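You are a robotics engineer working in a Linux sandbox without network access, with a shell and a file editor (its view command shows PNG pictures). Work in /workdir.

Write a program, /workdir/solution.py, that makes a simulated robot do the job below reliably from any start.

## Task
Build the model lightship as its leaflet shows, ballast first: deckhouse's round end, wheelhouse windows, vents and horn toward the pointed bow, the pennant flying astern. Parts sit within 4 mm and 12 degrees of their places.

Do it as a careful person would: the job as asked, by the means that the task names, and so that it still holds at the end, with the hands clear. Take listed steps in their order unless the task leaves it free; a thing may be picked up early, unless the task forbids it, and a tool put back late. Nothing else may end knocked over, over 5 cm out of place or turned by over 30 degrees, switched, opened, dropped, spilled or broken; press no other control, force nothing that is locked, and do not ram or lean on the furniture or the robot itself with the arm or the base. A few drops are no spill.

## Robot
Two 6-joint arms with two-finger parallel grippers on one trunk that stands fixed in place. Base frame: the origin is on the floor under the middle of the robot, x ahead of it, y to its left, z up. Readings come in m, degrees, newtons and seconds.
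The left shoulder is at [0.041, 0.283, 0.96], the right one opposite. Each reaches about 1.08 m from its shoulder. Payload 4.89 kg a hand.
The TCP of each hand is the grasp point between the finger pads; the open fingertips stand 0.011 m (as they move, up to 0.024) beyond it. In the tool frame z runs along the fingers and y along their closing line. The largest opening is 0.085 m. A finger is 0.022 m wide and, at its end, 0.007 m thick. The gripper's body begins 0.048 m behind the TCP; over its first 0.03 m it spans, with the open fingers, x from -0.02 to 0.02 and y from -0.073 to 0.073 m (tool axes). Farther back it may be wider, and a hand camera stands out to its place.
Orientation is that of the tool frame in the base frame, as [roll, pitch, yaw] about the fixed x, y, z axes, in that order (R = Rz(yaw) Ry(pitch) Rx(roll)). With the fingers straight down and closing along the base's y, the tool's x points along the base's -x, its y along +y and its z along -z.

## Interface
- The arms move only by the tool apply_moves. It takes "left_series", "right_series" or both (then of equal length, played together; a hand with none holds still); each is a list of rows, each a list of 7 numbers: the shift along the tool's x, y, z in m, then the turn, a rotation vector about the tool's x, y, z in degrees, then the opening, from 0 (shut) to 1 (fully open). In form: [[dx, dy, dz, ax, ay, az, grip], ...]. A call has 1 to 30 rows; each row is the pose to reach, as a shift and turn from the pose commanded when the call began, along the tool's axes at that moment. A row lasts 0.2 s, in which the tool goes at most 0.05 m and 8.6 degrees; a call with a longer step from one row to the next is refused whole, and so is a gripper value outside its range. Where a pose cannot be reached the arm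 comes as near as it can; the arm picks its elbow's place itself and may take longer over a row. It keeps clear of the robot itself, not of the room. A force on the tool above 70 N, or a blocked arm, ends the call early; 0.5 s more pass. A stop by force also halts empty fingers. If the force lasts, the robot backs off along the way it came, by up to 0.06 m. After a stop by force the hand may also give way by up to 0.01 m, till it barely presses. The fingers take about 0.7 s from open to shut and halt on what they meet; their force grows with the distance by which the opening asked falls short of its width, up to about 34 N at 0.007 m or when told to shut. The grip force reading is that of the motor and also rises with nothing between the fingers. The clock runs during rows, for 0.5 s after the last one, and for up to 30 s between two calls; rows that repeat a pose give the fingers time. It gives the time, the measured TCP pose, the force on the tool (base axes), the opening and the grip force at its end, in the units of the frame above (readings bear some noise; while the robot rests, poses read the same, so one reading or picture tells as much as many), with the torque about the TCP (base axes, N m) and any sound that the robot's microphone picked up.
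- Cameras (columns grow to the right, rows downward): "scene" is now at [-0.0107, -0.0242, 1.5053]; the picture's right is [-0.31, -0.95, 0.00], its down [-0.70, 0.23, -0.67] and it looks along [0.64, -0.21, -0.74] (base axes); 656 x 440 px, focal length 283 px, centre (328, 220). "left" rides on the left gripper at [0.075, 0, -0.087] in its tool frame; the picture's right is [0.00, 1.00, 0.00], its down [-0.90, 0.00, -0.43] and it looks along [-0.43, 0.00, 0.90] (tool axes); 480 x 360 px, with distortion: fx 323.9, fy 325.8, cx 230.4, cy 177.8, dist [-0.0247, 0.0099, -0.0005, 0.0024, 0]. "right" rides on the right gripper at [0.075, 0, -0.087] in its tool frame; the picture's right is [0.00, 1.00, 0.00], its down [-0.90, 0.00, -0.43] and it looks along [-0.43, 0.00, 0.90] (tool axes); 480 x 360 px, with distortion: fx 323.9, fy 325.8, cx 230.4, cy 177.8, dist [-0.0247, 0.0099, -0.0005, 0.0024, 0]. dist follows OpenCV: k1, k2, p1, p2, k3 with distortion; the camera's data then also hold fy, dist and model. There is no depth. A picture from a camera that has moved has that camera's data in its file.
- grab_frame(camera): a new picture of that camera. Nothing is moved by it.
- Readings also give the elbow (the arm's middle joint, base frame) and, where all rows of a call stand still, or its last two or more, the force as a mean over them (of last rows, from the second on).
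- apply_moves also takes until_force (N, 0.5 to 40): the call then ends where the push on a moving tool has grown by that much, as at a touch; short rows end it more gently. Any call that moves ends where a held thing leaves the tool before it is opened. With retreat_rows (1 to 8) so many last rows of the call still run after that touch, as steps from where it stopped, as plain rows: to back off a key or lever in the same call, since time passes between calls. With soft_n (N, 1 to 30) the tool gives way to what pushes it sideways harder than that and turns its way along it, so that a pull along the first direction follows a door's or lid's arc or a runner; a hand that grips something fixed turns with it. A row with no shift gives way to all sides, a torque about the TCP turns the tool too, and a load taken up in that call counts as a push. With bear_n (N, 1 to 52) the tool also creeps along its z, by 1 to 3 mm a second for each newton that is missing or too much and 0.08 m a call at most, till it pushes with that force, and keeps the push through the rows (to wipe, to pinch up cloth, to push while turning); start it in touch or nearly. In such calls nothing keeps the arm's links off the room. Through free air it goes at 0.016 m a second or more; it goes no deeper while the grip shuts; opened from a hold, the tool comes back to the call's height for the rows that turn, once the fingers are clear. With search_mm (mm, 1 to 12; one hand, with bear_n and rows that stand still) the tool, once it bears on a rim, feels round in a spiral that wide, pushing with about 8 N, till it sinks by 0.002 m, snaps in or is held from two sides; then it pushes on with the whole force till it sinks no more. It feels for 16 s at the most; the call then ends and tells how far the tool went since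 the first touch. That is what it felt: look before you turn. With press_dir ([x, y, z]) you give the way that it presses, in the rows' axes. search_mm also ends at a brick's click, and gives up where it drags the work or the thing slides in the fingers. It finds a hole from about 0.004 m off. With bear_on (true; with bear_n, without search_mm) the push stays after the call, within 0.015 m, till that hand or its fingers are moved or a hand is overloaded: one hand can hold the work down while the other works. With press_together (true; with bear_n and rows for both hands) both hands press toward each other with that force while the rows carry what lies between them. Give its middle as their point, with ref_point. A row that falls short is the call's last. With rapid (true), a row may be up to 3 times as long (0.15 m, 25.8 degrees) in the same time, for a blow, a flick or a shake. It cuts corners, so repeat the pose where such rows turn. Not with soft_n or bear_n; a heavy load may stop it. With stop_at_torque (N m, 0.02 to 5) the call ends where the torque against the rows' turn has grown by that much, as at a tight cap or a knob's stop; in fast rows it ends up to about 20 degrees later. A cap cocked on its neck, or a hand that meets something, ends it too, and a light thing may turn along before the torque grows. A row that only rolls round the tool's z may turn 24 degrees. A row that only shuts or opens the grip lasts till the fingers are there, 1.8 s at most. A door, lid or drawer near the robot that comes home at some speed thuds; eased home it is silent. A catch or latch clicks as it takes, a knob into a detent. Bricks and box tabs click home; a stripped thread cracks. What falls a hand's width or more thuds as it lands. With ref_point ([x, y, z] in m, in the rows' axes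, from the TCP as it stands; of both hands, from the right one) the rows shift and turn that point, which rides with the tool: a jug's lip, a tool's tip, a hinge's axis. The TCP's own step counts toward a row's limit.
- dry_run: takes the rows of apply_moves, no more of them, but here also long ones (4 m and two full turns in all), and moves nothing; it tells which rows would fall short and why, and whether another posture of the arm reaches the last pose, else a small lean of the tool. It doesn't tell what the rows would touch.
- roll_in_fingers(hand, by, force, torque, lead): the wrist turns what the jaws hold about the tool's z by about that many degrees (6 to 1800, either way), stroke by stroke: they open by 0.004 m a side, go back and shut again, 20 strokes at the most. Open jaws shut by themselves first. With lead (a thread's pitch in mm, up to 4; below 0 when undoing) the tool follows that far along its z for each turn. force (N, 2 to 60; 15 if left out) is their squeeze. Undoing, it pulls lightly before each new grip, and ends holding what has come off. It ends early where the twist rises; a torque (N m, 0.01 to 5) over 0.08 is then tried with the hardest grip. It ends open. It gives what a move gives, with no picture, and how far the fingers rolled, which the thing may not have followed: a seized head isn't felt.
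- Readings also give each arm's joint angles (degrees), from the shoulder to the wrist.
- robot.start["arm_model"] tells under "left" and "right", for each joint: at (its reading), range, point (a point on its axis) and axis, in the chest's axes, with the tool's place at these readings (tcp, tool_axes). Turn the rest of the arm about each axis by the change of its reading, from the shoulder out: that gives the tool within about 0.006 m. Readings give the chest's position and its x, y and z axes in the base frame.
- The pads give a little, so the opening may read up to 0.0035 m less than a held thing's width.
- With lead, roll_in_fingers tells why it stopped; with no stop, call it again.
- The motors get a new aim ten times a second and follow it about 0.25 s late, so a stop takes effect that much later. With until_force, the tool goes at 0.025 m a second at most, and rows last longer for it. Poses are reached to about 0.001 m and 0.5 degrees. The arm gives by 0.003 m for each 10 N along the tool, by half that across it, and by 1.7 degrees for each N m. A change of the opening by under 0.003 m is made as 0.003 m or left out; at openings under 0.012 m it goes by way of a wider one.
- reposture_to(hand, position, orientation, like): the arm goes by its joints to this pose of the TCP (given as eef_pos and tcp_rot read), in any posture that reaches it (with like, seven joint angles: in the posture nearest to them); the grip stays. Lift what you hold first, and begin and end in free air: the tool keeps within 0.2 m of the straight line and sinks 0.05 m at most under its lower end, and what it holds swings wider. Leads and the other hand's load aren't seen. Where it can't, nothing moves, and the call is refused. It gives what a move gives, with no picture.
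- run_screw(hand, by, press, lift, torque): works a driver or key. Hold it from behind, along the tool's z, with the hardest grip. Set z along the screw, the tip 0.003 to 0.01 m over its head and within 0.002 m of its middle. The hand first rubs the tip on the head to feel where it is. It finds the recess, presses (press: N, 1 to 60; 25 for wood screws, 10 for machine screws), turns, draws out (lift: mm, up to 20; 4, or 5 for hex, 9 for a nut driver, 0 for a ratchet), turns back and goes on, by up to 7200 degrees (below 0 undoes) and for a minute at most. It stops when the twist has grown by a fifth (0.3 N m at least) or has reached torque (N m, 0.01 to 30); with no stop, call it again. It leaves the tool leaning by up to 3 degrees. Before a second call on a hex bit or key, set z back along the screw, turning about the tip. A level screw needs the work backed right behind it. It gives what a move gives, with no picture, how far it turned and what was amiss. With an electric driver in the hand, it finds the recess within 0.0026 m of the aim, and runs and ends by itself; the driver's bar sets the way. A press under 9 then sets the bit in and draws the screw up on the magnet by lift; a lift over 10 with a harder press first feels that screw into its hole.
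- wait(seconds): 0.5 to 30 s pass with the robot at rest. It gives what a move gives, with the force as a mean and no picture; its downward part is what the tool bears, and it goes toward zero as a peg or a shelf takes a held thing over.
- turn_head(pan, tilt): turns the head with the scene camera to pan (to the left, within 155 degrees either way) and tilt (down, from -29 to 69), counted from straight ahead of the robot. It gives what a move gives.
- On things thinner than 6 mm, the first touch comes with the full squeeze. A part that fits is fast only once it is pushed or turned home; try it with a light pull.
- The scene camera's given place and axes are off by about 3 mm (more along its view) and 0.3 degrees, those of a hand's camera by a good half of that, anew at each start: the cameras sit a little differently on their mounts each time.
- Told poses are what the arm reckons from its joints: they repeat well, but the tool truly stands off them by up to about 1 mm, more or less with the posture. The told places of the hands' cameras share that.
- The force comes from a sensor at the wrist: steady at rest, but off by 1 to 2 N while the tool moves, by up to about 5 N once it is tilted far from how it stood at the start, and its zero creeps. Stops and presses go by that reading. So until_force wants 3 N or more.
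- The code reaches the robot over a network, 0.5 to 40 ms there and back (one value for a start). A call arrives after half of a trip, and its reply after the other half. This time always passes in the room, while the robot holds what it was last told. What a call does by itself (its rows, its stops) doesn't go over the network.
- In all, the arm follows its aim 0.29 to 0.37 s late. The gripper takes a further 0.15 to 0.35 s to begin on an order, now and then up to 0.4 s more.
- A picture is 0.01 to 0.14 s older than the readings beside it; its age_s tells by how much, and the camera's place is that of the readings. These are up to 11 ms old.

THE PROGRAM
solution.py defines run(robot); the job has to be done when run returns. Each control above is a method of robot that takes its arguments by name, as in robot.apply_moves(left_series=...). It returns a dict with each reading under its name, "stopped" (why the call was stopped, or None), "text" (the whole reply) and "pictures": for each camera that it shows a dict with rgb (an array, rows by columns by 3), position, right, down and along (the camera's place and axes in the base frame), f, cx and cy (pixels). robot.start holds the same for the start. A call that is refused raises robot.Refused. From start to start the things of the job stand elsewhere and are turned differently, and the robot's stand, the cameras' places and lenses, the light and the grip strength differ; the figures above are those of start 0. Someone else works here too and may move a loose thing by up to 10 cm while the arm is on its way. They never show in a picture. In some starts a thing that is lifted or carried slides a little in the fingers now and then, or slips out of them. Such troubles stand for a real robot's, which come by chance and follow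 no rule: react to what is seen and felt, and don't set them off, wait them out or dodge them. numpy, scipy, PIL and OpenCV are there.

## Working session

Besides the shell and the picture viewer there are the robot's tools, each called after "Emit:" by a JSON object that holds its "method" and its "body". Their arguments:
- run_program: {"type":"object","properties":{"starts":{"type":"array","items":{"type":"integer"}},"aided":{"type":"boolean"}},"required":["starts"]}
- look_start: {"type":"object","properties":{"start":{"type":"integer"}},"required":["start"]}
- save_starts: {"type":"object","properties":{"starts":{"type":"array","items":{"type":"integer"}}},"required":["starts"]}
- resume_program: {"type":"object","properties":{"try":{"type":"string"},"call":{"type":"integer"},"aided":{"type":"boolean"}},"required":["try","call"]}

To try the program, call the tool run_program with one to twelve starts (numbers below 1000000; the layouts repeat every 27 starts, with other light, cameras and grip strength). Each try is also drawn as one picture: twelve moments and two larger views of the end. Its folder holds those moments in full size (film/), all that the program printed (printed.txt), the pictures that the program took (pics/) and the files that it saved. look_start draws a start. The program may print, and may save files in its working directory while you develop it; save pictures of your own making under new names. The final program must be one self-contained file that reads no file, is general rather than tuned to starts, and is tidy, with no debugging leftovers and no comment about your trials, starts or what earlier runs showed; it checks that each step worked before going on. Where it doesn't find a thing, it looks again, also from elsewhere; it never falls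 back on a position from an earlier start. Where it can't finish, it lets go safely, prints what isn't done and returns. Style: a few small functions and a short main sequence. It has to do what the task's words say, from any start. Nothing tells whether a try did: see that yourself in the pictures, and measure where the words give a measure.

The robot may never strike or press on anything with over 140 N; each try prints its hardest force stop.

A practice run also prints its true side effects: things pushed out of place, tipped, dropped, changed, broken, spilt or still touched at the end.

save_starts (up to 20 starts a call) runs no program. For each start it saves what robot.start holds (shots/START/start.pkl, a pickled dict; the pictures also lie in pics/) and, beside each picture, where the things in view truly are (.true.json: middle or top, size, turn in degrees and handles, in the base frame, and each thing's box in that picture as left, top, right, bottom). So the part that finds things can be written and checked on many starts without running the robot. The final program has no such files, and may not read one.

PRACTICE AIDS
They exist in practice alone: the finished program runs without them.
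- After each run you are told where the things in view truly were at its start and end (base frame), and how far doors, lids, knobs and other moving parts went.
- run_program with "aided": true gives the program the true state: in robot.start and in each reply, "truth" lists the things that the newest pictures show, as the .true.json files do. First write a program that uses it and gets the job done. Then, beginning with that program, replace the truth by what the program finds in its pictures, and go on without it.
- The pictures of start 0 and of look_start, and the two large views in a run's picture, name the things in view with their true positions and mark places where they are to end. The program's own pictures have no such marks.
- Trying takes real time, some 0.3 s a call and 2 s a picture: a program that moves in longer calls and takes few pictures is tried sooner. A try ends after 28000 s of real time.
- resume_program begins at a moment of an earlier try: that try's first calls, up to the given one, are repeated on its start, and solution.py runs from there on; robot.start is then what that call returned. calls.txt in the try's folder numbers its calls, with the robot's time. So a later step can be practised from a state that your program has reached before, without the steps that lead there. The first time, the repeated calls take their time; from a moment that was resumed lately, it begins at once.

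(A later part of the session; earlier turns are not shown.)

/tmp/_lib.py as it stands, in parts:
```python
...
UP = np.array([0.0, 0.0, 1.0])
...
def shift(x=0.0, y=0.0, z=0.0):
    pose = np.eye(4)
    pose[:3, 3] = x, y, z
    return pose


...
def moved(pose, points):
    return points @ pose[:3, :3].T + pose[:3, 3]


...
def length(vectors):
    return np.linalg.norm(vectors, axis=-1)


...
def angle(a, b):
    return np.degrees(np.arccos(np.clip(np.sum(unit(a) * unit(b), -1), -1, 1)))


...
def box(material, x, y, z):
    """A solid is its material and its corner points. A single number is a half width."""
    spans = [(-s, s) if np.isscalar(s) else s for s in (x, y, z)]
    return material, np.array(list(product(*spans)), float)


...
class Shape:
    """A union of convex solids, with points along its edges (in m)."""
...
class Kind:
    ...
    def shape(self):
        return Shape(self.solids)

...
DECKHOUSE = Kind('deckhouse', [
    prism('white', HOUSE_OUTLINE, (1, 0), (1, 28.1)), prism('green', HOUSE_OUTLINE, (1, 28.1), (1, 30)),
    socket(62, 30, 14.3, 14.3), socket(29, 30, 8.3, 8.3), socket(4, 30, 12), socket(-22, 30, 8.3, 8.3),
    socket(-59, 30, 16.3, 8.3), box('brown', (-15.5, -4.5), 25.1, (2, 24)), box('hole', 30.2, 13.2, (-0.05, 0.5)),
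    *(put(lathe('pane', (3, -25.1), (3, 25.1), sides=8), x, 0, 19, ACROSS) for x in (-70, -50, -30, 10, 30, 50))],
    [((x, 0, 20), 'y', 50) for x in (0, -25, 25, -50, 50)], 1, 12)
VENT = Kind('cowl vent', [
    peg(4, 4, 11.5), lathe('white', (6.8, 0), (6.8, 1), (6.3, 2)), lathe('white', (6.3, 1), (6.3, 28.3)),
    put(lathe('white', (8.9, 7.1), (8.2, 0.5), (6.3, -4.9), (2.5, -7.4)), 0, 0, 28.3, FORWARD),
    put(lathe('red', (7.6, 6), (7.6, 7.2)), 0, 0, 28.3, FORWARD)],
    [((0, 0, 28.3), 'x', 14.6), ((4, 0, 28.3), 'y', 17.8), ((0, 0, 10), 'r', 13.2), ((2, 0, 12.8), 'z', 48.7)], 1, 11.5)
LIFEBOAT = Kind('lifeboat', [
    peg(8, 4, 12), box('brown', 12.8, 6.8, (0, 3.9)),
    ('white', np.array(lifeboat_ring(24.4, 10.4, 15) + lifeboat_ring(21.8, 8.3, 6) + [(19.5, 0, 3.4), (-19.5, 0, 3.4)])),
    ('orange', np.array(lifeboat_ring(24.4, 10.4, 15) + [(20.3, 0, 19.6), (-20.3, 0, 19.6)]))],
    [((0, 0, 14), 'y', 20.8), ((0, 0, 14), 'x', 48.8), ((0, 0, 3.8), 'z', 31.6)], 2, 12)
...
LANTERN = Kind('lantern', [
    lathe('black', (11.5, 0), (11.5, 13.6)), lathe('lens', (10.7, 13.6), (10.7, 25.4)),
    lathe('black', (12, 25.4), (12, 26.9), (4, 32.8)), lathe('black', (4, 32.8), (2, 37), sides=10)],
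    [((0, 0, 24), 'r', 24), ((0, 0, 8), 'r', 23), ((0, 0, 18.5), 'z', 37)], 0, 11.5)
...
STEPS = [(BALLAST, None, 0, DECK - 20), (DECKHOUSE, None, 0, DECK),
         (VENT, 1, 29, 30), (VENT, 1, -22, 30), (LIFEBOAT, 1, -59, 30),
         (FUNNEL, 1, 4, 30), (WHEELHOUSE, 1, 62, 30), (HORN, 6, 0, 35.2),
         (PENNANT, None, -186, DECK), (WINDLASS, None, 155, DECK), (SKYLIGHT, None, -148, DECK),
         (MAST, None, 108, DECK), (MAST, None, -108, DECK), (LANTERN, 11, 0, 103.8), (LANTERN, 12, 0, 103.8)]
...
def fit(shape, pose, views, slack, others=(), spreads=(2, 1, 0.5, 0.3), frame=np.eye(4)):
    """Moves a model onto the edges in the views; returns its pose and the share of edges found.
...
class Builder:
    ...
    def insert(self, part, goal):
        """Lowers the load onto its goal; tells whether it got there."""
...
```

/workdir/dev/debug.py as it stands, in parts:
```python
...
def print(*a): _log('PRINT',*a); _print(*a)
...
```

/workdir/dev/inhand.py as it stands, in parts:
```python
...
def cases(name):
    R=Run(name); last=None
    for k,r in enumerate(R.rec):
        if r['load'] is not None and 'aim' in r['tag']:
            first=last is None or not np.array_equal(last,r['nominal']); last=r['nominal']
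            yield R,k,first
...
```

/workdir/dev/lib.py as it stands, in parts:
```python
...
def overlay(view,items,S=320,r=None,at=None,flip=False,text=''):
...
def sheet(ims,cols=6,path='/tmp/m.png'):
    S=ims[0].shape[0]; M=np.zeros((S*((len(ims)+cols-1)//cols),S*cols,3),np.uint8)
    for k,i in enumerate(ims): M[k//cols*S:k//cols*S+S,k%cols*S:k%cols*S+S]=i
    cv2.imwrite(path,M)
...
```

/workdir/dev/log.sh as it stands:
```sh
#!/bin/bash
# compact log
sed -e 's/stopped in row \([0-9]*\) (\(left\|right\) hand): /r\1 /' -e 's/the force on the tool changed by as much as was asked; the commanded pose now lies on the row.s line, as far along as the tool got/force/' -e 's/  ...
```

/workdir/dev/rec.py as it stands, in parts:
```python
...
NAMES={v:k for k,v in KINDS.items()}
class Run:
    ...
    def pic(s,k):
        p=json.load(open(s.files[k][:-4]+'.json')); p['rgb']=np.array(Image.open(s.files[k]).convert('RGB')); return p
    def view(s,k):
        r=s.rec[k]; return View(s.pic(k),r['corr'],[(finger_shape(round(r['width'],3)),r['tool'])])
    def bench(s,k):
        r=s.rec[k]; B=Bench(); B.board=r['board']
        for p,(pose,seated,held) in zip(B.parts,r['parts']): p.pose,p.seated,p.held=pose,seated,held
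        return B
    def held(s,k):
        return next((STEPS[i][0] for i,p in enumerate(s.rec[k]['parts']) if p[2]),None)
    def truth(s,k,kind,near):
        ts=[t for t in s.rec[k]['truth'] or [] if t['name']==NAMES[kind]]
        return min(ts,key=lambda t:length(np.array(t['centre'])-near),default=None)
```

```bash
cd /workdir && export OMP_NUM_THREADS=1 && dev/log.sh 013_start108 150 | grep -e 'v38\]' -e 'v47\]' -e 'v70\]' -e 'v139\]'| grep -e firm -e slid; python3 - <<'E'
import sys; sys.path.insert(0,'/workdir/dev')
from rec import *
R=Run(108); ims=[]
for k in (37,38,46,47):
    r=R.rec[k]; B=R.bench(k+2 if k in(37,46) else k+1); v=R.view(k); P=B.parts[1].pose
    ims.append(overlay(v,[(DECKHOUSE.shape,P),(VENT.shape,r['tool']@r['nominal'])],S=480,r=110,at=moved(P,np.array([.029,0,.045])),text=str(k)))
    t=R.truth(k,DECKHOUSE,P[:3,3]); print(moved(P,DECKHOUSE.shape.middle)*1000,t['centre'])
sheet(ims,2)
E
```

```text
[162 300 598 v38] firm e0.56 [-0.42 -1.18 0.27]mm [-1.3 2.32 0.97]d
[162 300 598 v38] slid e0.62 [-0.1 -4.16 7.3 ]mm [4.61 1.2 -1.88]d
[162 300 598 v38] slid e0.62 [-0.09 -3.39 10.74]mm [3.65 1.02 -0.43]d
[212 370 775 v47] firm e0.67 [0.08 -0.47 0.76]mm [-0. 1.13 1.16]d
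[212 370 775 v47] slid e0.73 [0.02 -5.16 11.5 ]mm [8.32 0.91 -4.2 ]d
[212 370 775 v47] slid e0.75 [0.07 -1.96 8.55]mm [1.35 1.04 0.66]d
[336 547 1152 v70] firm e0.75 [-0.51 0.01 -0.66]mm [-0.16 -0.14 -0.62]d
[336 547 1152 v70] slid e0.76 [-0.53 -3.06 5.22]mm [2.73 1.76 0.37]d
[336 547 1152 v70] slid e0.76 [-0.51 -1.94 8.11]mm [1.56 1.76 1.17]d
[666 1116 2394 v139] firm e0.66 [-0.21 0.37 -1.13]mm [8.67 -1.28 0.38]d
[666 1116 2394 v139] slid e0.73 [-0.08 -1.36 -6.78]mm [5.17 0.53 0.89]d
[666 1116 2394 v139] slid e0.57 [0.04 4.27 0.02]mm [36.7 -0.01 1.42]d
[820.51 -90.07 839.93] [0.821, -0.09, 0.841]
[820.51 -90.07 839.93] [0.821, -0.09, 0.841]
[820.43 -89.62 839.94] [0.821, -0.09, 0.841]
[820.43 -89.62 839.94] [0.821, -0.09, 0.841]
```

View /tmp/m.png

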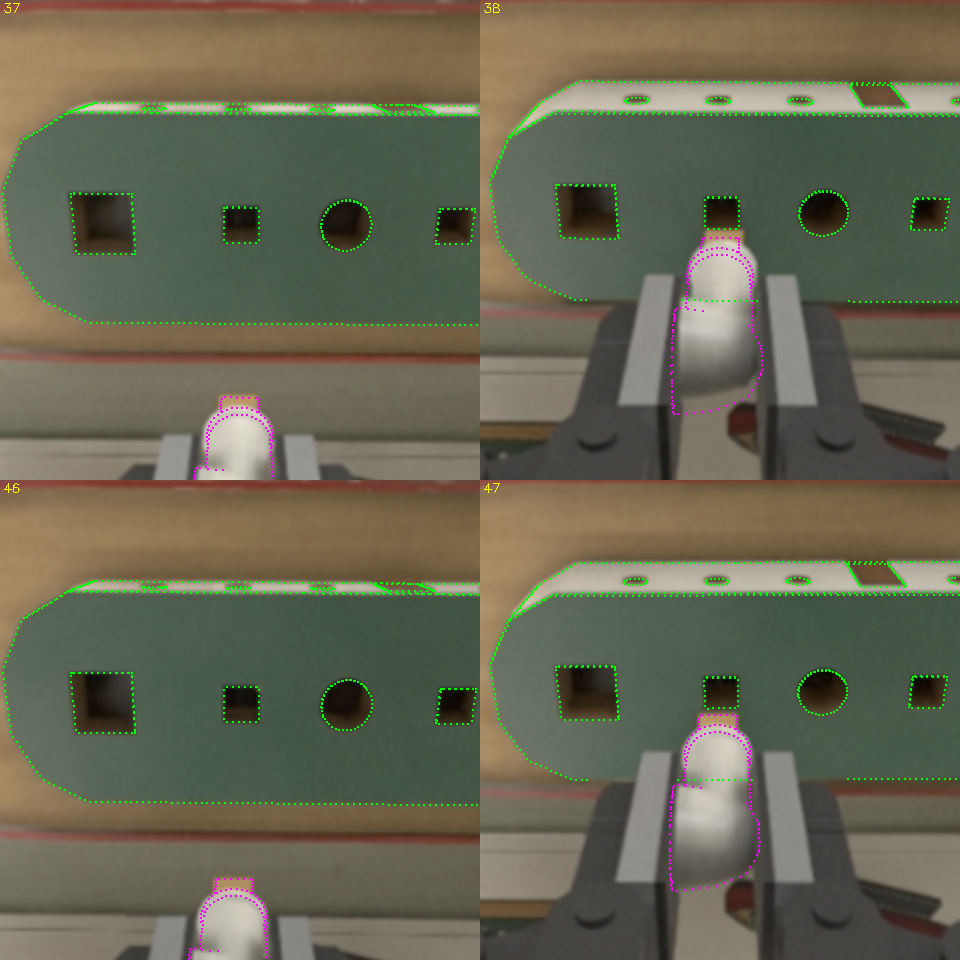

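```bash
cd /workdir && export OMP_NUM_THREADS=1 && python3 - <<'E'
import sys; sys.path.insert(0,'/workdir/dev')
from inhand import *
for name in range(108,114):
    prev=None
    for R,k,first in cases(name):
        r=R.rec[k]; kind=R.held(k); nom=r['tool']@r['nominal']; c=moved(nom,kind.shape.middle); t=R.truth(k,kind,c)
        if not t: continue
        d=(np.array(t['centre'])-c)@r['tool'][:3,:3]*1000
        if prev and not first and r['call']-prev[2]<=4 and (length(d-prev[0])>1.6 or abs(t['tilt']-prev[1])>1): print(name,k,kind.name,f"lean{angle(r['tool'][:3,2],-UP):.0f}",prev[0].round(1),d.round(1),prev[1],t['tilt'])
        prev=d,t['tilt'],r['call']
E
dev/log.sh 013_start112 150 | grep -v -e ' search ' -e ' seat e' -e ' board e'  -e 'stop: r.* force' | awk '/PLAN mast/{f=1} f' | tail -42; dev/log.sh 013_start111 150 | grep -B4 -A3 'left the tool' | head -12
```

```text
108 38 cowl vent lean1 [-0.5  0.1 -1.2] [-0.5  0.9  1.6] 1 1
111 67 fog horn lean0 [-0.2 -0.4 -0.6] [-0.1 -1.   1.2] 1 3
[778 1290 2692 v162] PLAN mast R cost 0.2 (grasp 0.0 w16) lean 0,0 tilt 0 from [380.12 -120.41 68.57] 0s
[781 1294 2697 v163] pregrasp q1.01 e0.79 [-0.96 -0.45 0.1 ]mm [-0.13 0.5 -0.29]d
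[785 1301 2719 v163] taken w15.6 [-0.43 0. -0.06]
[791 1309 2735 v165] firm e0.79 [0.34 0.15 0.16]mm [0.13 -0.21 0.02]d
[791 1309 2736 v165] slid e0.79 [0.31 0.14 0.3 ]mm [0.13 -0.24 0.03]d
[791 1309 2736 v165] slid e0.79 [0.41 0.15 4.98]mm [0.13 -0.17 0.03]d
[793 1314 2751 v165] inserted True [-0.17 0.12 -0.6 ]mm [0.02 0.1 -0.2 ]d [1.0, 0.6, 1.4]
[797 1318 2770 v166] SEATED mast [-0.02 0.02 -1.66]mm [-0.16 -0.07 -0.06]d
[804 1332 2791 v168] PLAN mast L cost 0.2 (grasp 0.0 w16) lean 0,0 tilt 0 from [-369.45 -120.06 68.49] 0s
[807 1336 2796 v169] pregrasp q1.05 e0.83 [0.01 0.33 -0.01]mm [0.18 0.27 -0.07]d
[811 1343 2820 v169] taken w15.6 [0.53 0. 0.07]
[817 1350 2837 v171] firm e0.68 [-1.08 -0.15 -0.75]mm [0.22 0.2 0.06]d
[817 1350 2837 v171] slid e0.79 [0.63 -0.26 -6.52]mm [0.14 0.03 0.12]d
[817 1350 2837 v171] slid e0.78 [0.75 -0.27 -1.94]mm [0.13 0.11 0.12]d
[819 1356 2861 v171] inserted True [-0.07 -0.04 0.17]mm [-0.16 -0.06 -0.03]d [-0.1, -0.3, 2.4]
[823 1360 2877 v172] SEATED mast [0.56 -0. -0.17]mm [0.02 -0.66 -0.01]d
[829 1369 2892 v174] PLAN lantern L cost 1.3 (grasp 0.0 w24) lean 15,15 tilt 0 from [-296.31 -84.1 18.62] 1s
[832 1376 2902 v175] pregrasp q1.06 e0.80 [-0.16 0.29 0.11]mm [0.19 0.35 -0.03]d
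[836 1383 2917 v175] taken w22.8 [0.92 0. 0.18]
[843 1392 2937 v177] firm e0.68 [-2.19 -0.07 1.94]mm [1.49 1.09 0.14]d
[843 1392 2937 v177] slid e0.75 [-10.25 -0.03 1.72]mm [0.9 18.29 -0.95]d
[843 1392 2937 v177] slid e0.70 [-6.61 -0.08 -7.02]mm [0.04 1.04 0.17]d
[843 1392 2937 v177] host e0.76 [-0.89 -0.18 0.4 ]mm [-0.29 -0.34 -0.02]d
[845 1397 2959 v177] inserted False [0.23 0.35 15.57]mm [-0.07 -0.51 -0.08]d [-1.4, -1.1, 1.2]
[852 1403 2982 v179] firm e0.73 [-0.95 -0.05 0.76]mm [-0.25 2.27 -0.14]d
[852 1403 2982 v179] slid e0.73 [7.23 0.26 5.64]mm [0.99 -16.18 0.52]d
[852 1403 2982 v179] slid e0.74 [-0.79 0.41 5.48]mm [0.37 -4.48 -0.1 ]d
[852 1403 2982 v179] host e0.77 [0.52 -1.05 0.09]mm [-0.38 -0.09 -0.01]d
[854 1406 3006 v179] inserted False [0.21 0.1 16.89]mm [0.09 -0.28 0.02]d [-1.8, -1.2, 1.5]
[861 1412 3022 v181] firm e0.72 [0.07 0.17 0.73]mm [-0.56 -0.08 -0.15]d
[861 1412 3022 v181] slid e0.72 [1.51 0.13 1.04]mm [-0.92 -3.51 0.16]d
[861 1412 3022 v181] slid e0.71 [-2.29 0.1 5.82]mm [-0.94 -1.19 0.22]d
[861 1412 3022 v181] host e0.67 [-1.74 2.25 0.03]mm [1.31 1.06 0. ]d
[863 1416 3044 v181] inserted False [0.86 0.8 17.9 ]mm [0.37 -0.38 -0.11]d [-0.9, -1.1, 1.3]
[864 1417 3051 v181] PRINT lantern: it does not go into its seat
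[864 1417 3051 v181] MISHAP lantern
[864 1417 3051 v181] PRINT too many mishaps
[201 329 657 v49] search wheelhouse q1.22 c2.5 e0.82 at [367.19 -73.07 24.74] tilt 0
[201 329 658 v49] PLAN wheelhouse R cost 0.8 (grasp 0.0 w40) lean 15,15 tilt 0 from [367.19 -73.07 24.74] 1s
[205 339 669 v50] pregrasp q1.21 e0.80 [1.24 0.06 -0.44]mm [0.18 -2. 0.2 ]d
[209 347 695 v50] taken w39.9 [0.12 0. 0.07]
[210 350 702 v50] stop: r9 the held thing left the tool; the commanded pose is now the measured one [-0.1, -0.5, -0.2] | 
[210 350 702 v50] PRINT wheelhouse: the right arm stopped short: r9 the held thing left the tool; the commanded pose is now the measured one
[210 350 702 v50] MISHAP wheelhouse
[219 361 720 v52] board e0.76 [-0.02 0.19 -0.29]mm [0. -0.01 -0.05]d
[219 361 721 v52] search wheelhouse q1.22 c2.6 e0.81 at [321.16 -29.8 17.05] tilt 85
```

```bash
cd /workdir && export OMP_NUM_THREADS=1 && cat >> dev/rec.py <<'E'
def takes(R):
    """(kind, pose on the ground, indices of views before the grasp, indices of first in-hand views)"""
    for k,r in enumerate(R.rec[:-2]):
        if 'take' in r['tag'][:2] and R.rec[k+1]['load'] is not None:
            i=next(i for i,p in enumerate(R.rec[k+1]['parts']) if p[2])
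            yield STEPS[i][0],r['parts'][i][0],[k-2,k-1,k],[j for j in (k+1,k+2) if R.rec[j]['load'] is not None],i
E
python3 - <<'E'
import sys; sys.path.insert(0,'/workdir/dev')
from rec import *
ims=[]
for n in (112,109,110):
    R=Run(n)
    for kind,P,vs,hs,i in takes(R):
        if kind is LANTERN and len(ims)<15:
            V=[R.view(k) for k in vs]; p,e=fit(kind.shape,P,V,(2,2,2,.5,.5,1))
            t=R.truth(vs[2],kind,P[:3,3]); print(n,vs,moved(p,kind.shape.middle)*1000,t['centre'],t['size'],e)
            ims+=[overlay(v,[(kind.shape,p)],S=300) for v in V]
            r=R.rec[hs[0]]; v=R.view(hs[0]); ims.append(overlay(v,[(kind.shape,r['tool']@r['nominal'])],S=300)); ims.append(overlay(R.view(hs[1]),[(Shape([box('red',.1,.1,.1)]),R.rec[hs[1]]['tool']@r['nominal']@shift(z=.02))],S=300,r=55))
sheet(ims,5)
E
```

```text
112 [173, 174, 175] [693.91 269.47 763.95] [0.694, 0.27, 0.764] [0.024, 0.024, 0.037] 0.8073314937297233
109 [143, 144, 145] [860.26 302.42 763.89] [0.86, 0.303, 0.764] [0.024, 0.024, 0.037] 0.8314912400868408
109 [151, 152, 153] [959.66 308.61 763.57] [0.959, 0.309, 0.764] [0.024, 0.024, 0.037] 0.8183898441963984
```

View /tmp/m.png

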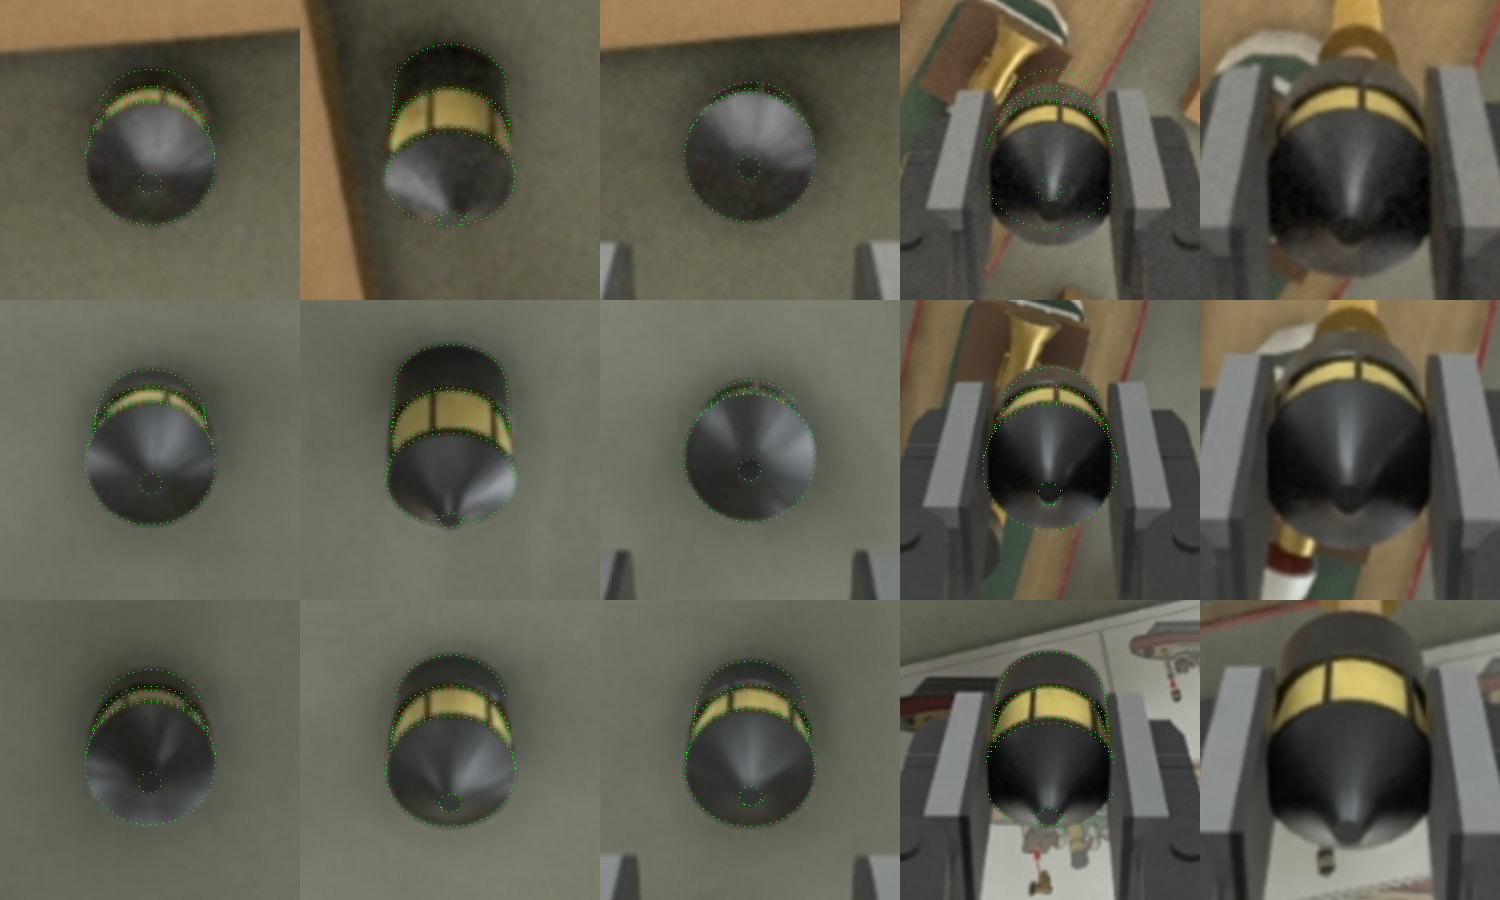

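```bash
cd /workdir && export OMP_NUM_THREADS=1 && python3 - <<'E'
import sys; sys.path.insert(0,'/workdir/dev')
from rec import *
ims=[]
R=Run(108)
for kind,P,vs,hs,i in takes(R):
    if kind is LIFEBOAT and len(ims)<4:
        V=[R.view(k) for k in vs]; p,e=fit(kind.shape,P,V,(2,2,2,3,3,3))
        ims+=[overlay(V[2],[(kind.shape,p)],S=400)]
        r=R.rec[hs[0]]; v=R.view(hs[0]); q,e=fit(kind.shape,r['tool']@r['nominal'],[v],(.3,.3,.3,.3,.3,.3)); ims.append(overlay(v,[(kind.shape,q)],S=400))
for n,k in((112,44),(113,54),(108,47),(108,139)):
    R=Run(n); r=R.rec[k]; v=R.view(k); sh=R.held(k).shape; q,e=fit(sh,r['tool']@r['nominal'],[v],(.1,.1,.1,.1,.1,.1))
    ims.append(overlay(v,[(sh if n==108 else Shape([box('red',.1,.1,.1)]),q)],S=400,r=65 if n>108 else 50,at=moved(q,sh.middle+(0,0,.008*(n>108)))))
sheet(ims,4)
E
cat dev/pmodels.py | head -40; cat dev/fitparts.py
```

```text
# parametric models for measuring
from lib import *
FORWARD=turn('y',90); ACROSS=turn('x',90)
def ballast(L=30,W=13,H=32,c=1.5,cb=1.5):
    return [('grey',np.vstack([box('',L,W,(cb,H-c))[1],box('',L-c,W-c,(cb,H))[1],box('',L-cb,W-cb,(0,H-c))[1]]))]
def deckhouse(W=25,H=30,xa=68,xb=79,yb=19,yc=8,x1=62,x2=29,x3=4,x4=-22,x5=-59,s1=14.3,s2=8.3,s3=12,s5=16.3,g=1.5,dx=-10,dw=5.5,pz=19,pr=2.5,p0=-70,rx=0):
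    o=[(x,s*y) for x,y in((-85,W),(xa,W),(xb,yb),(85,yc)) for s in(1,-1)]
    return [prism('white',o,(1,0),(1,H-g)),prism('green',o,(1,H-g),(1,H)),socket(x1,H,s1,s1),socket(x2,H,s2,s2),socket(x3,H,s3),socket(x4,H,s2,s2),socket(x5,H,s5,s2),
      box('brown',(dx-dw,dx+dw),W+.1,(2,24)),box('hole',(rx-30.2,rx+30.2),13.2,(-.05,.5))]+[put(lathe('pane',(pr,-W-.1),(pr,W+.1),sides=8),p0+20*k,0,pz,ACROSS) for k in (0,1,2,4,5,6)]
def vent(p=4,d=10,fr=7,fh=2,r=6,hz=30,mx=8,mr=9,r2=7.6,x2=1,r3=6,x3=-3.5,xb=-6.3,rr=7.7):
    return [peg(p,p,d),lathe('white',(fr,0),(fr,fh),(r,fh+1.5)),lathe('white',(r,1),(r,hz)),put(lathe('white',(mr,mx),(r2,x2),(r3,x3),(2.5,xb)),0,0,hz,FORWARD),put(lathe('red',(rr,mx-1),(rr,mx+.1)),0,0,hz,FORWARD)]
def wheelhouse(p=7,d=12,bx=16,by=18,h=26,rx=18,ry=20,H=36,s=8.7,ww=4,wp=10.4,w0=14,w1=22.5,sx=7.5,sp=10,dw=5.5,d0=1,d1=22):
    return [peg(p,p,d),box('white',bx,by,(0,h)),box('brown',rx,ry,(h,H)),socket(0,H,s,s),box('brown',(-bx-.1,0),dw,(d0,d1))]+[box('pane',(0,bx+.1),(y-ww,y+ww),(w0,w1)) for y in(-wp,0,wp)]+[box('pane',(x-ww,x+ww),by+.1,(w0,w1)) for x in(sx,sx-sp)]
def funnel(p=6,d=12,fr=11.5,fh=2,r=10.5,b=47,H=60,tr=11.2,rz=31):
    return [lathe('wood',(p,0),(p,1.5-d),(p-1,-d)),lathe('yellow',(fr,0),(fr,fh),(r,fh+2)),lathe('yellow',(r,1),(r,b)),lathe('black',(r,b),(tr,H))]
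def horn(p=4,d=8,c=6,h=12,z=17,r=4.5,x0=-8,x1=6,x2=14,r2=6,x3=20,r3=9,ri=7.5):
    return [peg(p,p,d,'brass'),box('brass',c,c,(0,h))]+[put(s,0,0,z,FORWARD) for s in(lathe('brass',(r,x0),(r,x1)),lathe('brass',(r,x1),(r2,x2)),lathe('brass',(r2,x2),(r3,x3)),lathe('black',(ri,x3-.5),(ri,x3+.1)))]
def windlass(p=6,d=12,bx=11,by=13,bh=3,cx=8,c0=9,c1=12,H=25,z=17.5,r=6,gr=8,g0=5,g1=7):
    return [peg(p,p,d),box('black',bx,by,(0,bh)),box('black',cx,(c0,c1),(bh,H)),box('black',cx,(-c1,-c0),(bh,H))]+[put(s,0,0,z,ACROSS) for s in(lathe('brass',(r,-c0),(r,c0)),lathe('green',(gr,g0),(gr,g1)),lathe('green',(gr,-g0),(gr,-g1)))]
def skylight(p=6,d=12,bx=16,by=14,h=12,rx=17,ry=15,H=20,x0=2.5,x1=13.5,y0=3,y1=12):
    panes=[('pane',np.array([(sx*x,sy*y,H-(H-h)*y/ry+t) for x in(x0,x1) for y in(y0,y1) for t in(-.5,.3)])) for sx in(1,-1) for sy in(1,-1)]
    return [peg(p,p,d),box('brown',bx,by,(0,h)),('brown',np.array([(x,y,z) for x in(-rx,rx) for y,z in((-ry,h),(ry,h),(0,H))]))]+panes
def lifeboat(px=8,py=4,d=12,cx=13,cy=7,ch=4,L=24,W=10.3,h=15.5,H=19.6,k=19,rl=20,m=9,mz=8,ml=22,e=2):
    t=np.linspace(-1,1,11)
    def ring(L,W,z): return [(L*a,s*W*(1-abs(a)**e),z) for a in t for s in(1,-1)]
    return [peg(px,py,d),box('brown',cx,cy,(0,ch)),('white',np.array(ring(L,W,h)+ring(ml,m,mz)+[(k,0,ch-.5),(-k,0,ch-.5)])),('orange',np.array(ring(L,W,h)+[(rl,0,H),(-rl,0,H)]))]
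def pennant(p=4,d=10,b=6,h=16,r=1.8,H=64,br=2.4,fx=34,f0=42.5,f1=58.5,fz=50.5):
    return [peg(p,p,d),box('white',b,b,(0,h)),lathe('wood',(r,h),(r,H-3),sides=10),lathe('brass',(1,H-2*br),(br,H-1.4*br),(br,H-.6*br),(1,H),sides=10),('blue',np.array([(x,y,z) for x,z in((-r,f0),(-r,f1),(-fx,fz)) for y in(-.6,.6)]))]
def mast(p=5,d=18,cr=7,ch=4,r=6,r2=5.8,t0=101,t1=105,tr=7.5,H=115,pr=4):
    return [lathe('wood',(p,0),(p,1.5-d),(p-1,-d)),lathe('brass',(cr,0),(cr,ch)),lathe('yellow',(r,ch),(r2,t0)),lathe('brass',(tr,t0),(tr,t1)),lathe('wood',(pr,t1),(pr,H-1.5),(pr-1,H))]
def lantern(r=11.5,h=12,g=10,h2=25,cr=12,h3=27,r4=4,h4=33,H=37,r5=2,s=4.6):
    return [lathe('black',(r,0),(r,h)),lathe('lens',(g,h),(g,h2)),lathe('black',(cr,h2),(cr,h3),(r4,h4)),lathe('black',(r4,h4),(r5,H),sides=10)]
PM={'ballast block':ballast,'deckhouse':deckhouse,'cowl vent':vent,'wheelhouse':wheelhouse,'ship funnel':funnel,'fog horn':horn,'windlass':windlass,'skylight':skylight,'lifeboat':lifeboat,'blue pennant':pennant,'mast':mast,'masthead lantern':lantern}
if __name__=='__main__':
    import time
    for n,f in PM.items():
        t=time.time(); s=Shape(f()); t1=time.time(); o=s.outline(np.array([.1,.05,.1])); print(n,(s.high-s.low)*1000,len(s.planes),len(s.edge),len(s.skin),len(o[0]),round(t1-t,3),round(time.time()-t1,4))
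import sys,inspect; sys.path.insert(0,'/workdir/dev')
from data import *
from pmodels import PM
import json,os
D={s:load(s) for s in(0,4,5,6)}
def cal(st):
    s=pickle.load(open(f'/workdir/shots/{st}/start.pkl','rb')); return {k:calib(s,k) for k in('left','right')}
def mk(pic,side,C,fing=True):
    c,m=C[side]; w=View(pic,c); T=View(pic).pose@inverse(m)
    if fing: w.fingers=[(FING0,T)]
    return w,T
def held(T,w):
    w=w*500+1; tip=11+np.sqrt(57.1**2-(w-4.9)**2)-43
    return Shape([box('black',12,(s*(w-1),s*(w+15)),(tip-75,tip+1)) for s in(1,-1)]+[box('black',20,(s*(w+5),s*(w+35)),(-70,tip-35)) for s in(1,-1)],8),T
C10=cal(10);V10=pickle.load(open('/workdir/runs/006_start10/views.pkl','rb'))
AIR=[(cal(st),pickle.load(open(f'/workdir/runs/{r}_start{st}/views.pkl','rb'))) for r,st in(('008',24),('009',2))]
def obs_of(name,S):
    obs=[]
    def up(t): return shift(*t['centre'])@turn('z',t['yaw'])@shift(*-S.middle)
    for s,d in D.items():
        for t in d['start']['truth']:
            if t['name']!=name or t['tilt']>0: continue
            c=np.array(t['centre'])
            vs=[v['view'] for v in d['views'] if v['tag']==name and length(v['view'].project(c)-v['view'].centre)<15]
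            if vs: obs.append([up(t),vs,[],(1.5,1.5,.7,.2,.2,2)])
    for t in {tuple(v[0]['centre']):v[0] for v in V10 if v[0]['name']==name and v[0]['tilt']==0}.values():
        if name=='blue pennant': continue
        obs.append([up(t),[mk(p,side,C10)[0] for tt,az,el,side,p in V10 if tt['centre']==t['centre']],[],(1.5,1.5,.7,.2,.2,2)])
    for C,V in AIR:
        for t,tag,T,G,w,p,tr in V:
            if t['name']!=name: continue
            side='left' if (t['centre'][1]>0)==(tag=='own') else 'right'
            v,_=mk(p,side,C,tag!='own'); v.fingers.append(held(G,w))
            if tr: T=T.copy(); T[:3,3]=min(tr,key=lambda x:length(np.array(x['centre'])-T[:3,3]))['centre']
            obs.append([T@shift(*-S.middle),[v],[],(1.2,1.2,1.2,1.5,1.5,1.5)])
    return obs
if __name__=='__main__':
    F='/workdir/dev/params.json'; ALL=json.load(open(F)) if os.path.exists(F) else {}
    ims=[]
    for name in PM:
        if not any(a in name for a in sys.argv[1].split(',')): continue
        f=PM[name]; P={k:v.default for k,v in inspect.signature(f).parameters.items()}
        S=Shape(f(**P)); obs=obs_of(name,S)
        for o in obs:
            o.append(o[0].copy()); o[0],s=fit(S,o[0],o[1],o[3])
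        Q,sd,sc=fit_params(f,P,obs,0.7,6,spreads=(1,.7,.5,.4,.3,.3))
        ALL[name]=Q; print(name,' '.join(f'{k}={P[k]}>{Q[k]}' for k in P),sc)
        S=Shape(f(**Q)); print((S.high-S.low)*1000)
        al=[(v,o[0]) for o in obs for v in o[1]]; n=int(sys.argv[2])
        pick=al[-n//2:]+al[:-n//2][::max(1,len(al[:-n//2])//(n//2))][:n//2]
        ims+=[overlay(v,[(S,p)],320,flip=True) for v,p in pick]
    json.dump(ALL,open(F,'w')); sheet(ims)
```

View /tmp/m.png

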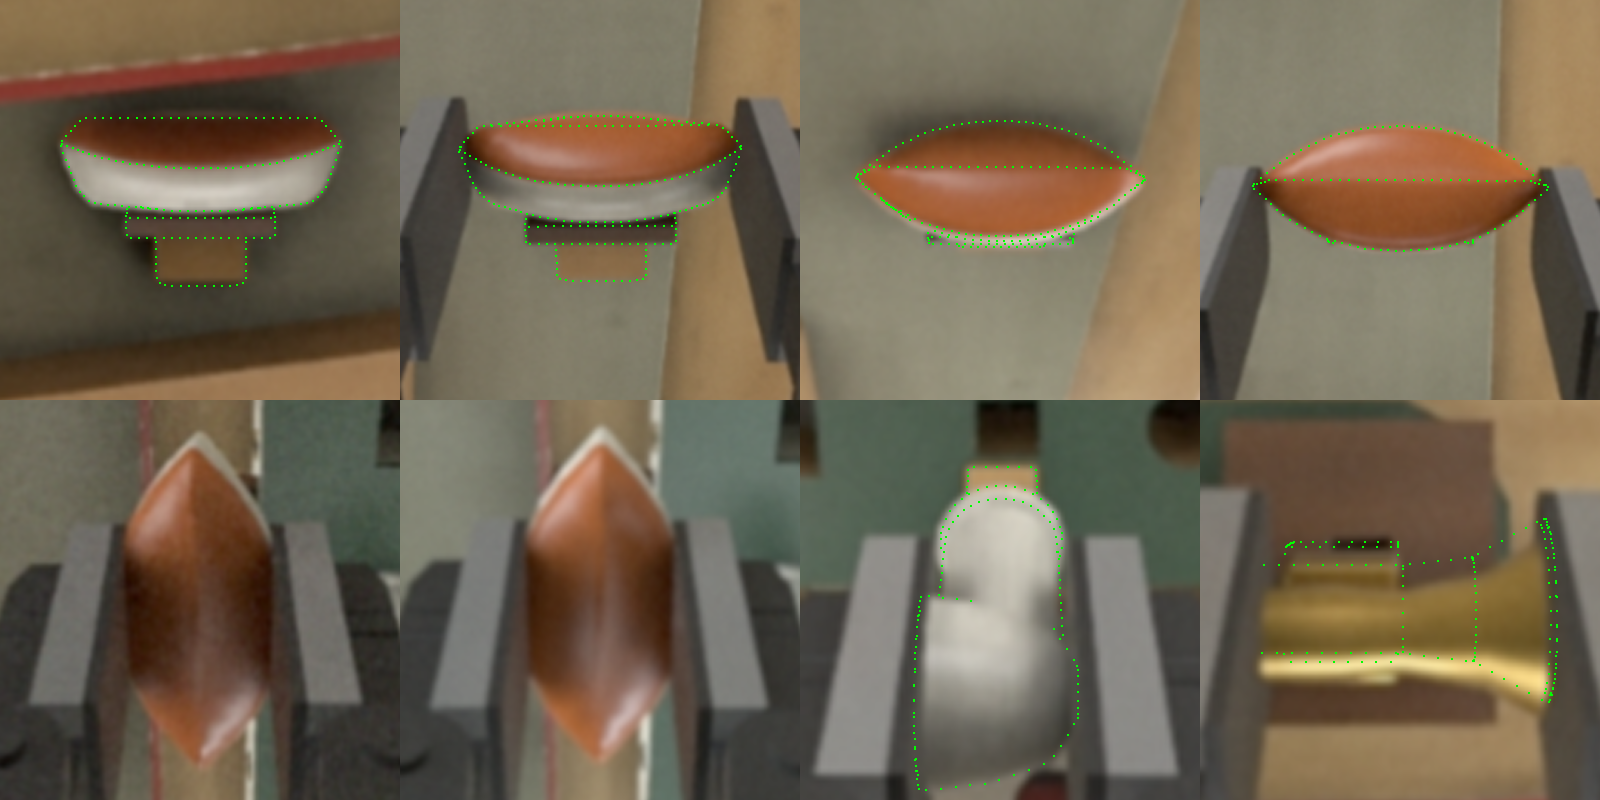

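```bash
cd /workdir && export OMP_NUM_THREADS=1 && dev/log.sh 013_start110 140 | grep -v -e ' seat e' -e ' slid ' -e ' firm ' -e 'stop: r.* force' | sed -n 1,42p; echo; dev/log.sh 013_start110 140 | grep -e lantern | tail -n +3; echo; dev/log.sh 013_start113 140 | grep -B5 -A6 'has moved'; sed -n 736,740p runs/013_start108/calls.txt | cut -c1-200
```

```text
[39 51 74 v11] board e0.74 [4.92 -1.15 -0.54]mm [0.01 0.08 -0.1 ]d
[39 51 87 v11] search deckhouse q1.16 c2.2 e0.79 at [378.06 -21.93 15.25] tilt 0
[39 51 90 v11] search ballast q0.94 c2.4 e0.56 at [-319.61 -61.35 15.44] tilt 2
[39 51 96 v11] search wheelhouse q1.15 c2.2 e0.77 at [287.89 100.77 24.85] tilt 0
[39 51 99 v11] search funnel q0.98 c1.8 e0.80 at [377.78 -177.04 36.65] tilt 1
[39 51 101 v11] search mast q0.98 c1.7 e0.81 at [-369.94 -120.49 68.14] tilt 0
[39 51 104 v11] search mast q0.96 c1.9 e0.77 at [380.46 -119.87 69.24] tilt 1
[39 51 106 v11] search skylight q0.95 c2.7 e0.68 at [-318.84 -189.97 15.69] tilt 1
[39 51 107 v11] search lifeboat q1.01 c2.7 e0.75 at [-92.69 -158.92 13.75] tilt 6
[39 51 108 v11] search windlass q0.91 c1.5 e0.76 at [109.86 -169.78 18.16] tilt 1
[39 51 110 v11] search lantern q0.96 c2.1 e0.74 at [-152.15 -212.66 14.06] tilt 14
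[39 51 111 v11] search lantern q1.05 c2.0 e0.84 at [-266.6 121.83 19.06] tilt 1
[39 51 113 v11] search pennant q1.04 c2.6 e0.77 at [-324.15 48.71 39.55] tilt 0
[39 51 115 v11] search cowl vent q1.10 c2.7 e0.84 at [300.91 -188.38 23.99] tilt 2
[39 51 117 v11] search cowl vent q1.07 c2.5 e0.82 at [-142.02 -75.8 24.68] tilt 0
[39 51 119 v11] search fog horn q0.97 c2.7 e0.69 at [259.21 -37.48 10.23] tilt 43
[47 88 153 v13] board e0.77 [0.04 0.1 -0.09]mm [0.02 -0.01 0.05]d
[47 88 154 v13] search ballast q1.11 c2.6 e0.71 at [-320.37 -61.95 16. ] tilt 180
[47 88 155 v13] PLAN ballast L cost 2.1 (grasp 0.6 w26) lean 0,0 tilt 0 from [-320.37 -61.94 15.99] 1s
[50 94 166 v14] pregrasp q1.03 e0.65 [0.56 -0.26 0.08]mm [0.07 -0.61 -0.01]d
[53 100 191 v14] PRINT ballast: the grasp missed
[53 100 191 v14] MISHAP ballast
[63 114 217 v16] board e0.79 [0.05 0.38 -0.11]mm [0. -0.01 0.05]d
[63 114 218 v16] search ballast q1.00 c2.6 e0.59 at [-256.34 -60.67 16.16] tilt 179
[69 123 230 v18] board e0.77 [-0.03 -0.06 0.25]mm [0.01 -0. -0.01]d
[69 123 231 v18] search ballast q0.93 c2.2 e0.55 at [-256.24 -60.52 16.06] tilt 180
[69 123 242 v18] PLAN ballast L cost 9.5 (grasp 2.2 w26) lean 30,60 tilt 180 from [-256.24 -60.52 16.06] STOP at [154.06 -173.38 29.98] tilt
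[72 139 257 v19] pregrasp q1.03 e0.62 [-0.21 0.31 -0.42]mm [0.31 -0.33 0.23]d
[76 146 270 v19] taken w25.9 [0.45 0. -0.61]
[83 158 295 v21] board e0.77 [0.62 0.01 0.86]mm [-0.05 -0.07 0.05]d
[85 163 306 v21] inserted True [-0.35 0.67 0.43]mm [0.01 -0.14 -0.14]d [-1.0, 1.0, -1.2]
[95 183 336 v23] board e0.80 [-1.1 -1.31 -1.35]mm [0.01 -0.02 0.07]d
[95 183 339 v23] search ballast q0.81 c2.2 e0.59 at [170.83 -174.51 29.8 ] tilt 90
[95 183 341 v23] PLAN ballast R cost 4.9 (grasp 0.0 w26) lean 45,45 tilt 90 from [170.84 -174.51 29.8 ] STOP at [-0.01 -175. 0. ] tilt 0 2s
[99 197 358 v24] pregrasp q0.85 e0.60 [-0.45 0.45 -1.03]mm [0.03 -0.31 0.29]d
[103 204 370 v24] taken w25.9 [-0.05 0. -0.33]
[110 214 395 v26] board e0.71 [0.2 1.32 -0.08]mm [-0.06 -0.07 0.13]d
[112 219 409 v26] inserted True [0.08 -0.13 -0.1 ]mm [-0.02 -0.25 -0.13]d [2.3, 0.6, -3.6]
[120 231 429 v28] board e0.76 [-0.12 -0.59 -0.33]mm [-0. 0. -0.03]d
[120 231 429 v28] search ballast q1.09 c2.3 e0.72 at [0.55 -174.88 15.69] tilt 179
[120 231 430 v28] search windlass q1.02 c2.5 e0.77 at [81.73 -179.81 14.54] tilt 93
[120 231 440 v28] PLAN ballast L cost 7.6 (grasp 2.8 w26) lean 45,45 tilt 179 from [0.55 -174.88 15.69] STOP at [15.94 -176.69 29.97] tilt 9

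[551 997 2112 v124] search lantern q0.97 c2.3 e0.74 at [-152.15 -211.03 15.44] tilt 25
[551 997 2113 v124] PLAN lantern R cost 1.1 (grasp 0.0 w24) lean 5,30 tilt 33 from [-152.25 -210.31 15.86] 1s
[581 1045 2244 v130] NOT SEATED lantern [1.08 0.94 2.61]mm [-1.05 -0.18 0.04]d
[587 1053 2254 v132] NOT SEATED lantern [1.17 1.05 -2.89]mm [-0.51 -0.53 0.25]d
[593 1060 2265 v134] lost: ['lantern']
[599 1071 2284 v136] lost: ['lantern']
[637 1123 2370 v148] lost: ['lantern']
[711 1217 2513 v172] search lantern q0.80 c0.4 e0.75 at [-74.34 19. 90.44] tilt 101
[711 1217 2514 v172] search lantern q0.80 c0.4 e0.75 at [-74.34 19. 90.44] tilt 101
[718 1237 2537 v174] lost: ['lantern']
[718 1237 2537 v174] PRINT lantern: it is not to be found
[720 1244 2544 v174] PRINT Not in place: lantern, lantern.

[38 47 107 v11] search skylight q0.89 c2.6 e0.63 at [-378.51 -213.15 10.59] tilt 1
[45 85 147 v13] board e0.72 [-0.19 -0.14 -0.07]mm [0. 0. 0.03]d
[45 85 147 v13] search ballast q1.00 c2.7 e0.58 at [-267.3 143.67 16.11] tilt 179
[45 85 156 v13] PLAN ballast L cost 7.9 (grasp 2.8 w26) lean 45,45 tilt 179 from [-267.3 143.67 16.11] STOP at [-159.85 -187.37 30. ] tilt 9
[49 101 175 v14] pregrasp q-0.00 e0.05 [2.51 -0.47 -0.39]mm [-0.23 0.21 -3.17]d
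[49 101 175 v14] PRINT ballast: it has moved
[49 101 175 v14] MISHAP ballast
[59 116 195 v16] board e0.72 [0.52 -0.45 0.36]mm [0.02 -0.01 0.07]d
[59 116 196 v16] search ballast q0.94 c2.7 e0.52 at [-269.46 224.5 16.12] tilt 0
[65 123 209 v18] board e0.69 [0.19 -0.59 0.53]mm [0.01 0.01 0.02]d
[65 123 210 v18] search ballast q0.96 c2.5 e0.56 at [-269.64 225.28 15.58] tilt 1
[65 123 211 v18] PLAN ballast L cost 4.2 (grasp 2.5 w26) lean 15,15 tilt 1 from [-269.64 225.28 15.58] 1s
736 1232.3 s grab_frame
737 1233.7 s apply_moves
738 1236.1 s apply_moves
739 1237.8 s apply_moves
740 1238.8 s wait
```

```bash
cd /workdir && export OMP_NUM_THREADS=1 && cat > dev/moves.py <<'E'
import sys; sys.path.insert(0,'/workdir/dev')
from rec import *
# parts that moved while not being the one worked on
for name in sys.argv[1:]:
    R=Run(name); last={}; worked={}
    for k,r in enumerate(R.rec):
        h=R.held(k)
        if h: worked[NAMES[h]]=k
        for t in r['truth'] or []:
            c=np.array(t['centre']); L=last.setdefault(t['name'],[])
            if h and NAMES[h]==t['name'] and length(c-r['tool'][:3,3])<.09 and c[2]>.77: continue
            if len(L)<(2 if t['name'] in('cowl vent','mast','masthead lantern') else 1) and not any(length(c-o[0])<.002 for o in L): L.append([c,t['tilt'],k]); continue
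            o=min(L,key=lambda o:length(c-o[0])+(o[2]==k)+any(u is not t and u['name']==t['name'] and length(np.array(u['centre'])-o[0])<.002 for u in r['truth']))
            if (length(c-o[0])>.0022 or abs(t['tilt']-o[1])>3) and worked.get(t['name'],-9)<o[2]: print(name,t['name'],f'v{o[2]}-v{k} calls {R.rec[o[2]]["call"]}-{r["call"]}',((c-o[0])*1000).round(),o[1],t['tilt'])
            o[:]=c,t['tilt'],k
E
python3 dev/moves.py 108 109 110 111 112 113; python3 - <<'E'
import sys; sys.path.insert(0,'/workdir/dev')
from rec import *
ims=[]
for n,k in((110,21),(110,22),(110,24),(108,155),(108,156),(110,130)):
    R=Run(n); ims.append(cv2.copyMakeBorder((255*(R.pic(k)['rgb'][...,::-1]/255)**.8).astype('u1'),0,0,0,0,0))
cv2.imwrite('/tmp/m.png',np.vstack([np.hstack(ims[:3]),np.hstack(ims[3:])]))
E
```

```text
Traceback (most recent call last):
  File "/workdir/dev/moves.py", line 12, in <module>
    if len(L)<(2 if t['name'] in('cowl vent','mast','masthead lantern') else 1) and not any(length(c-o[0])<.002 for o in L): L.append([c,t['tilt'],k]); continue
                                                                                                                                         ~^^^^^^^^
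KeyError: 'tilt'
```

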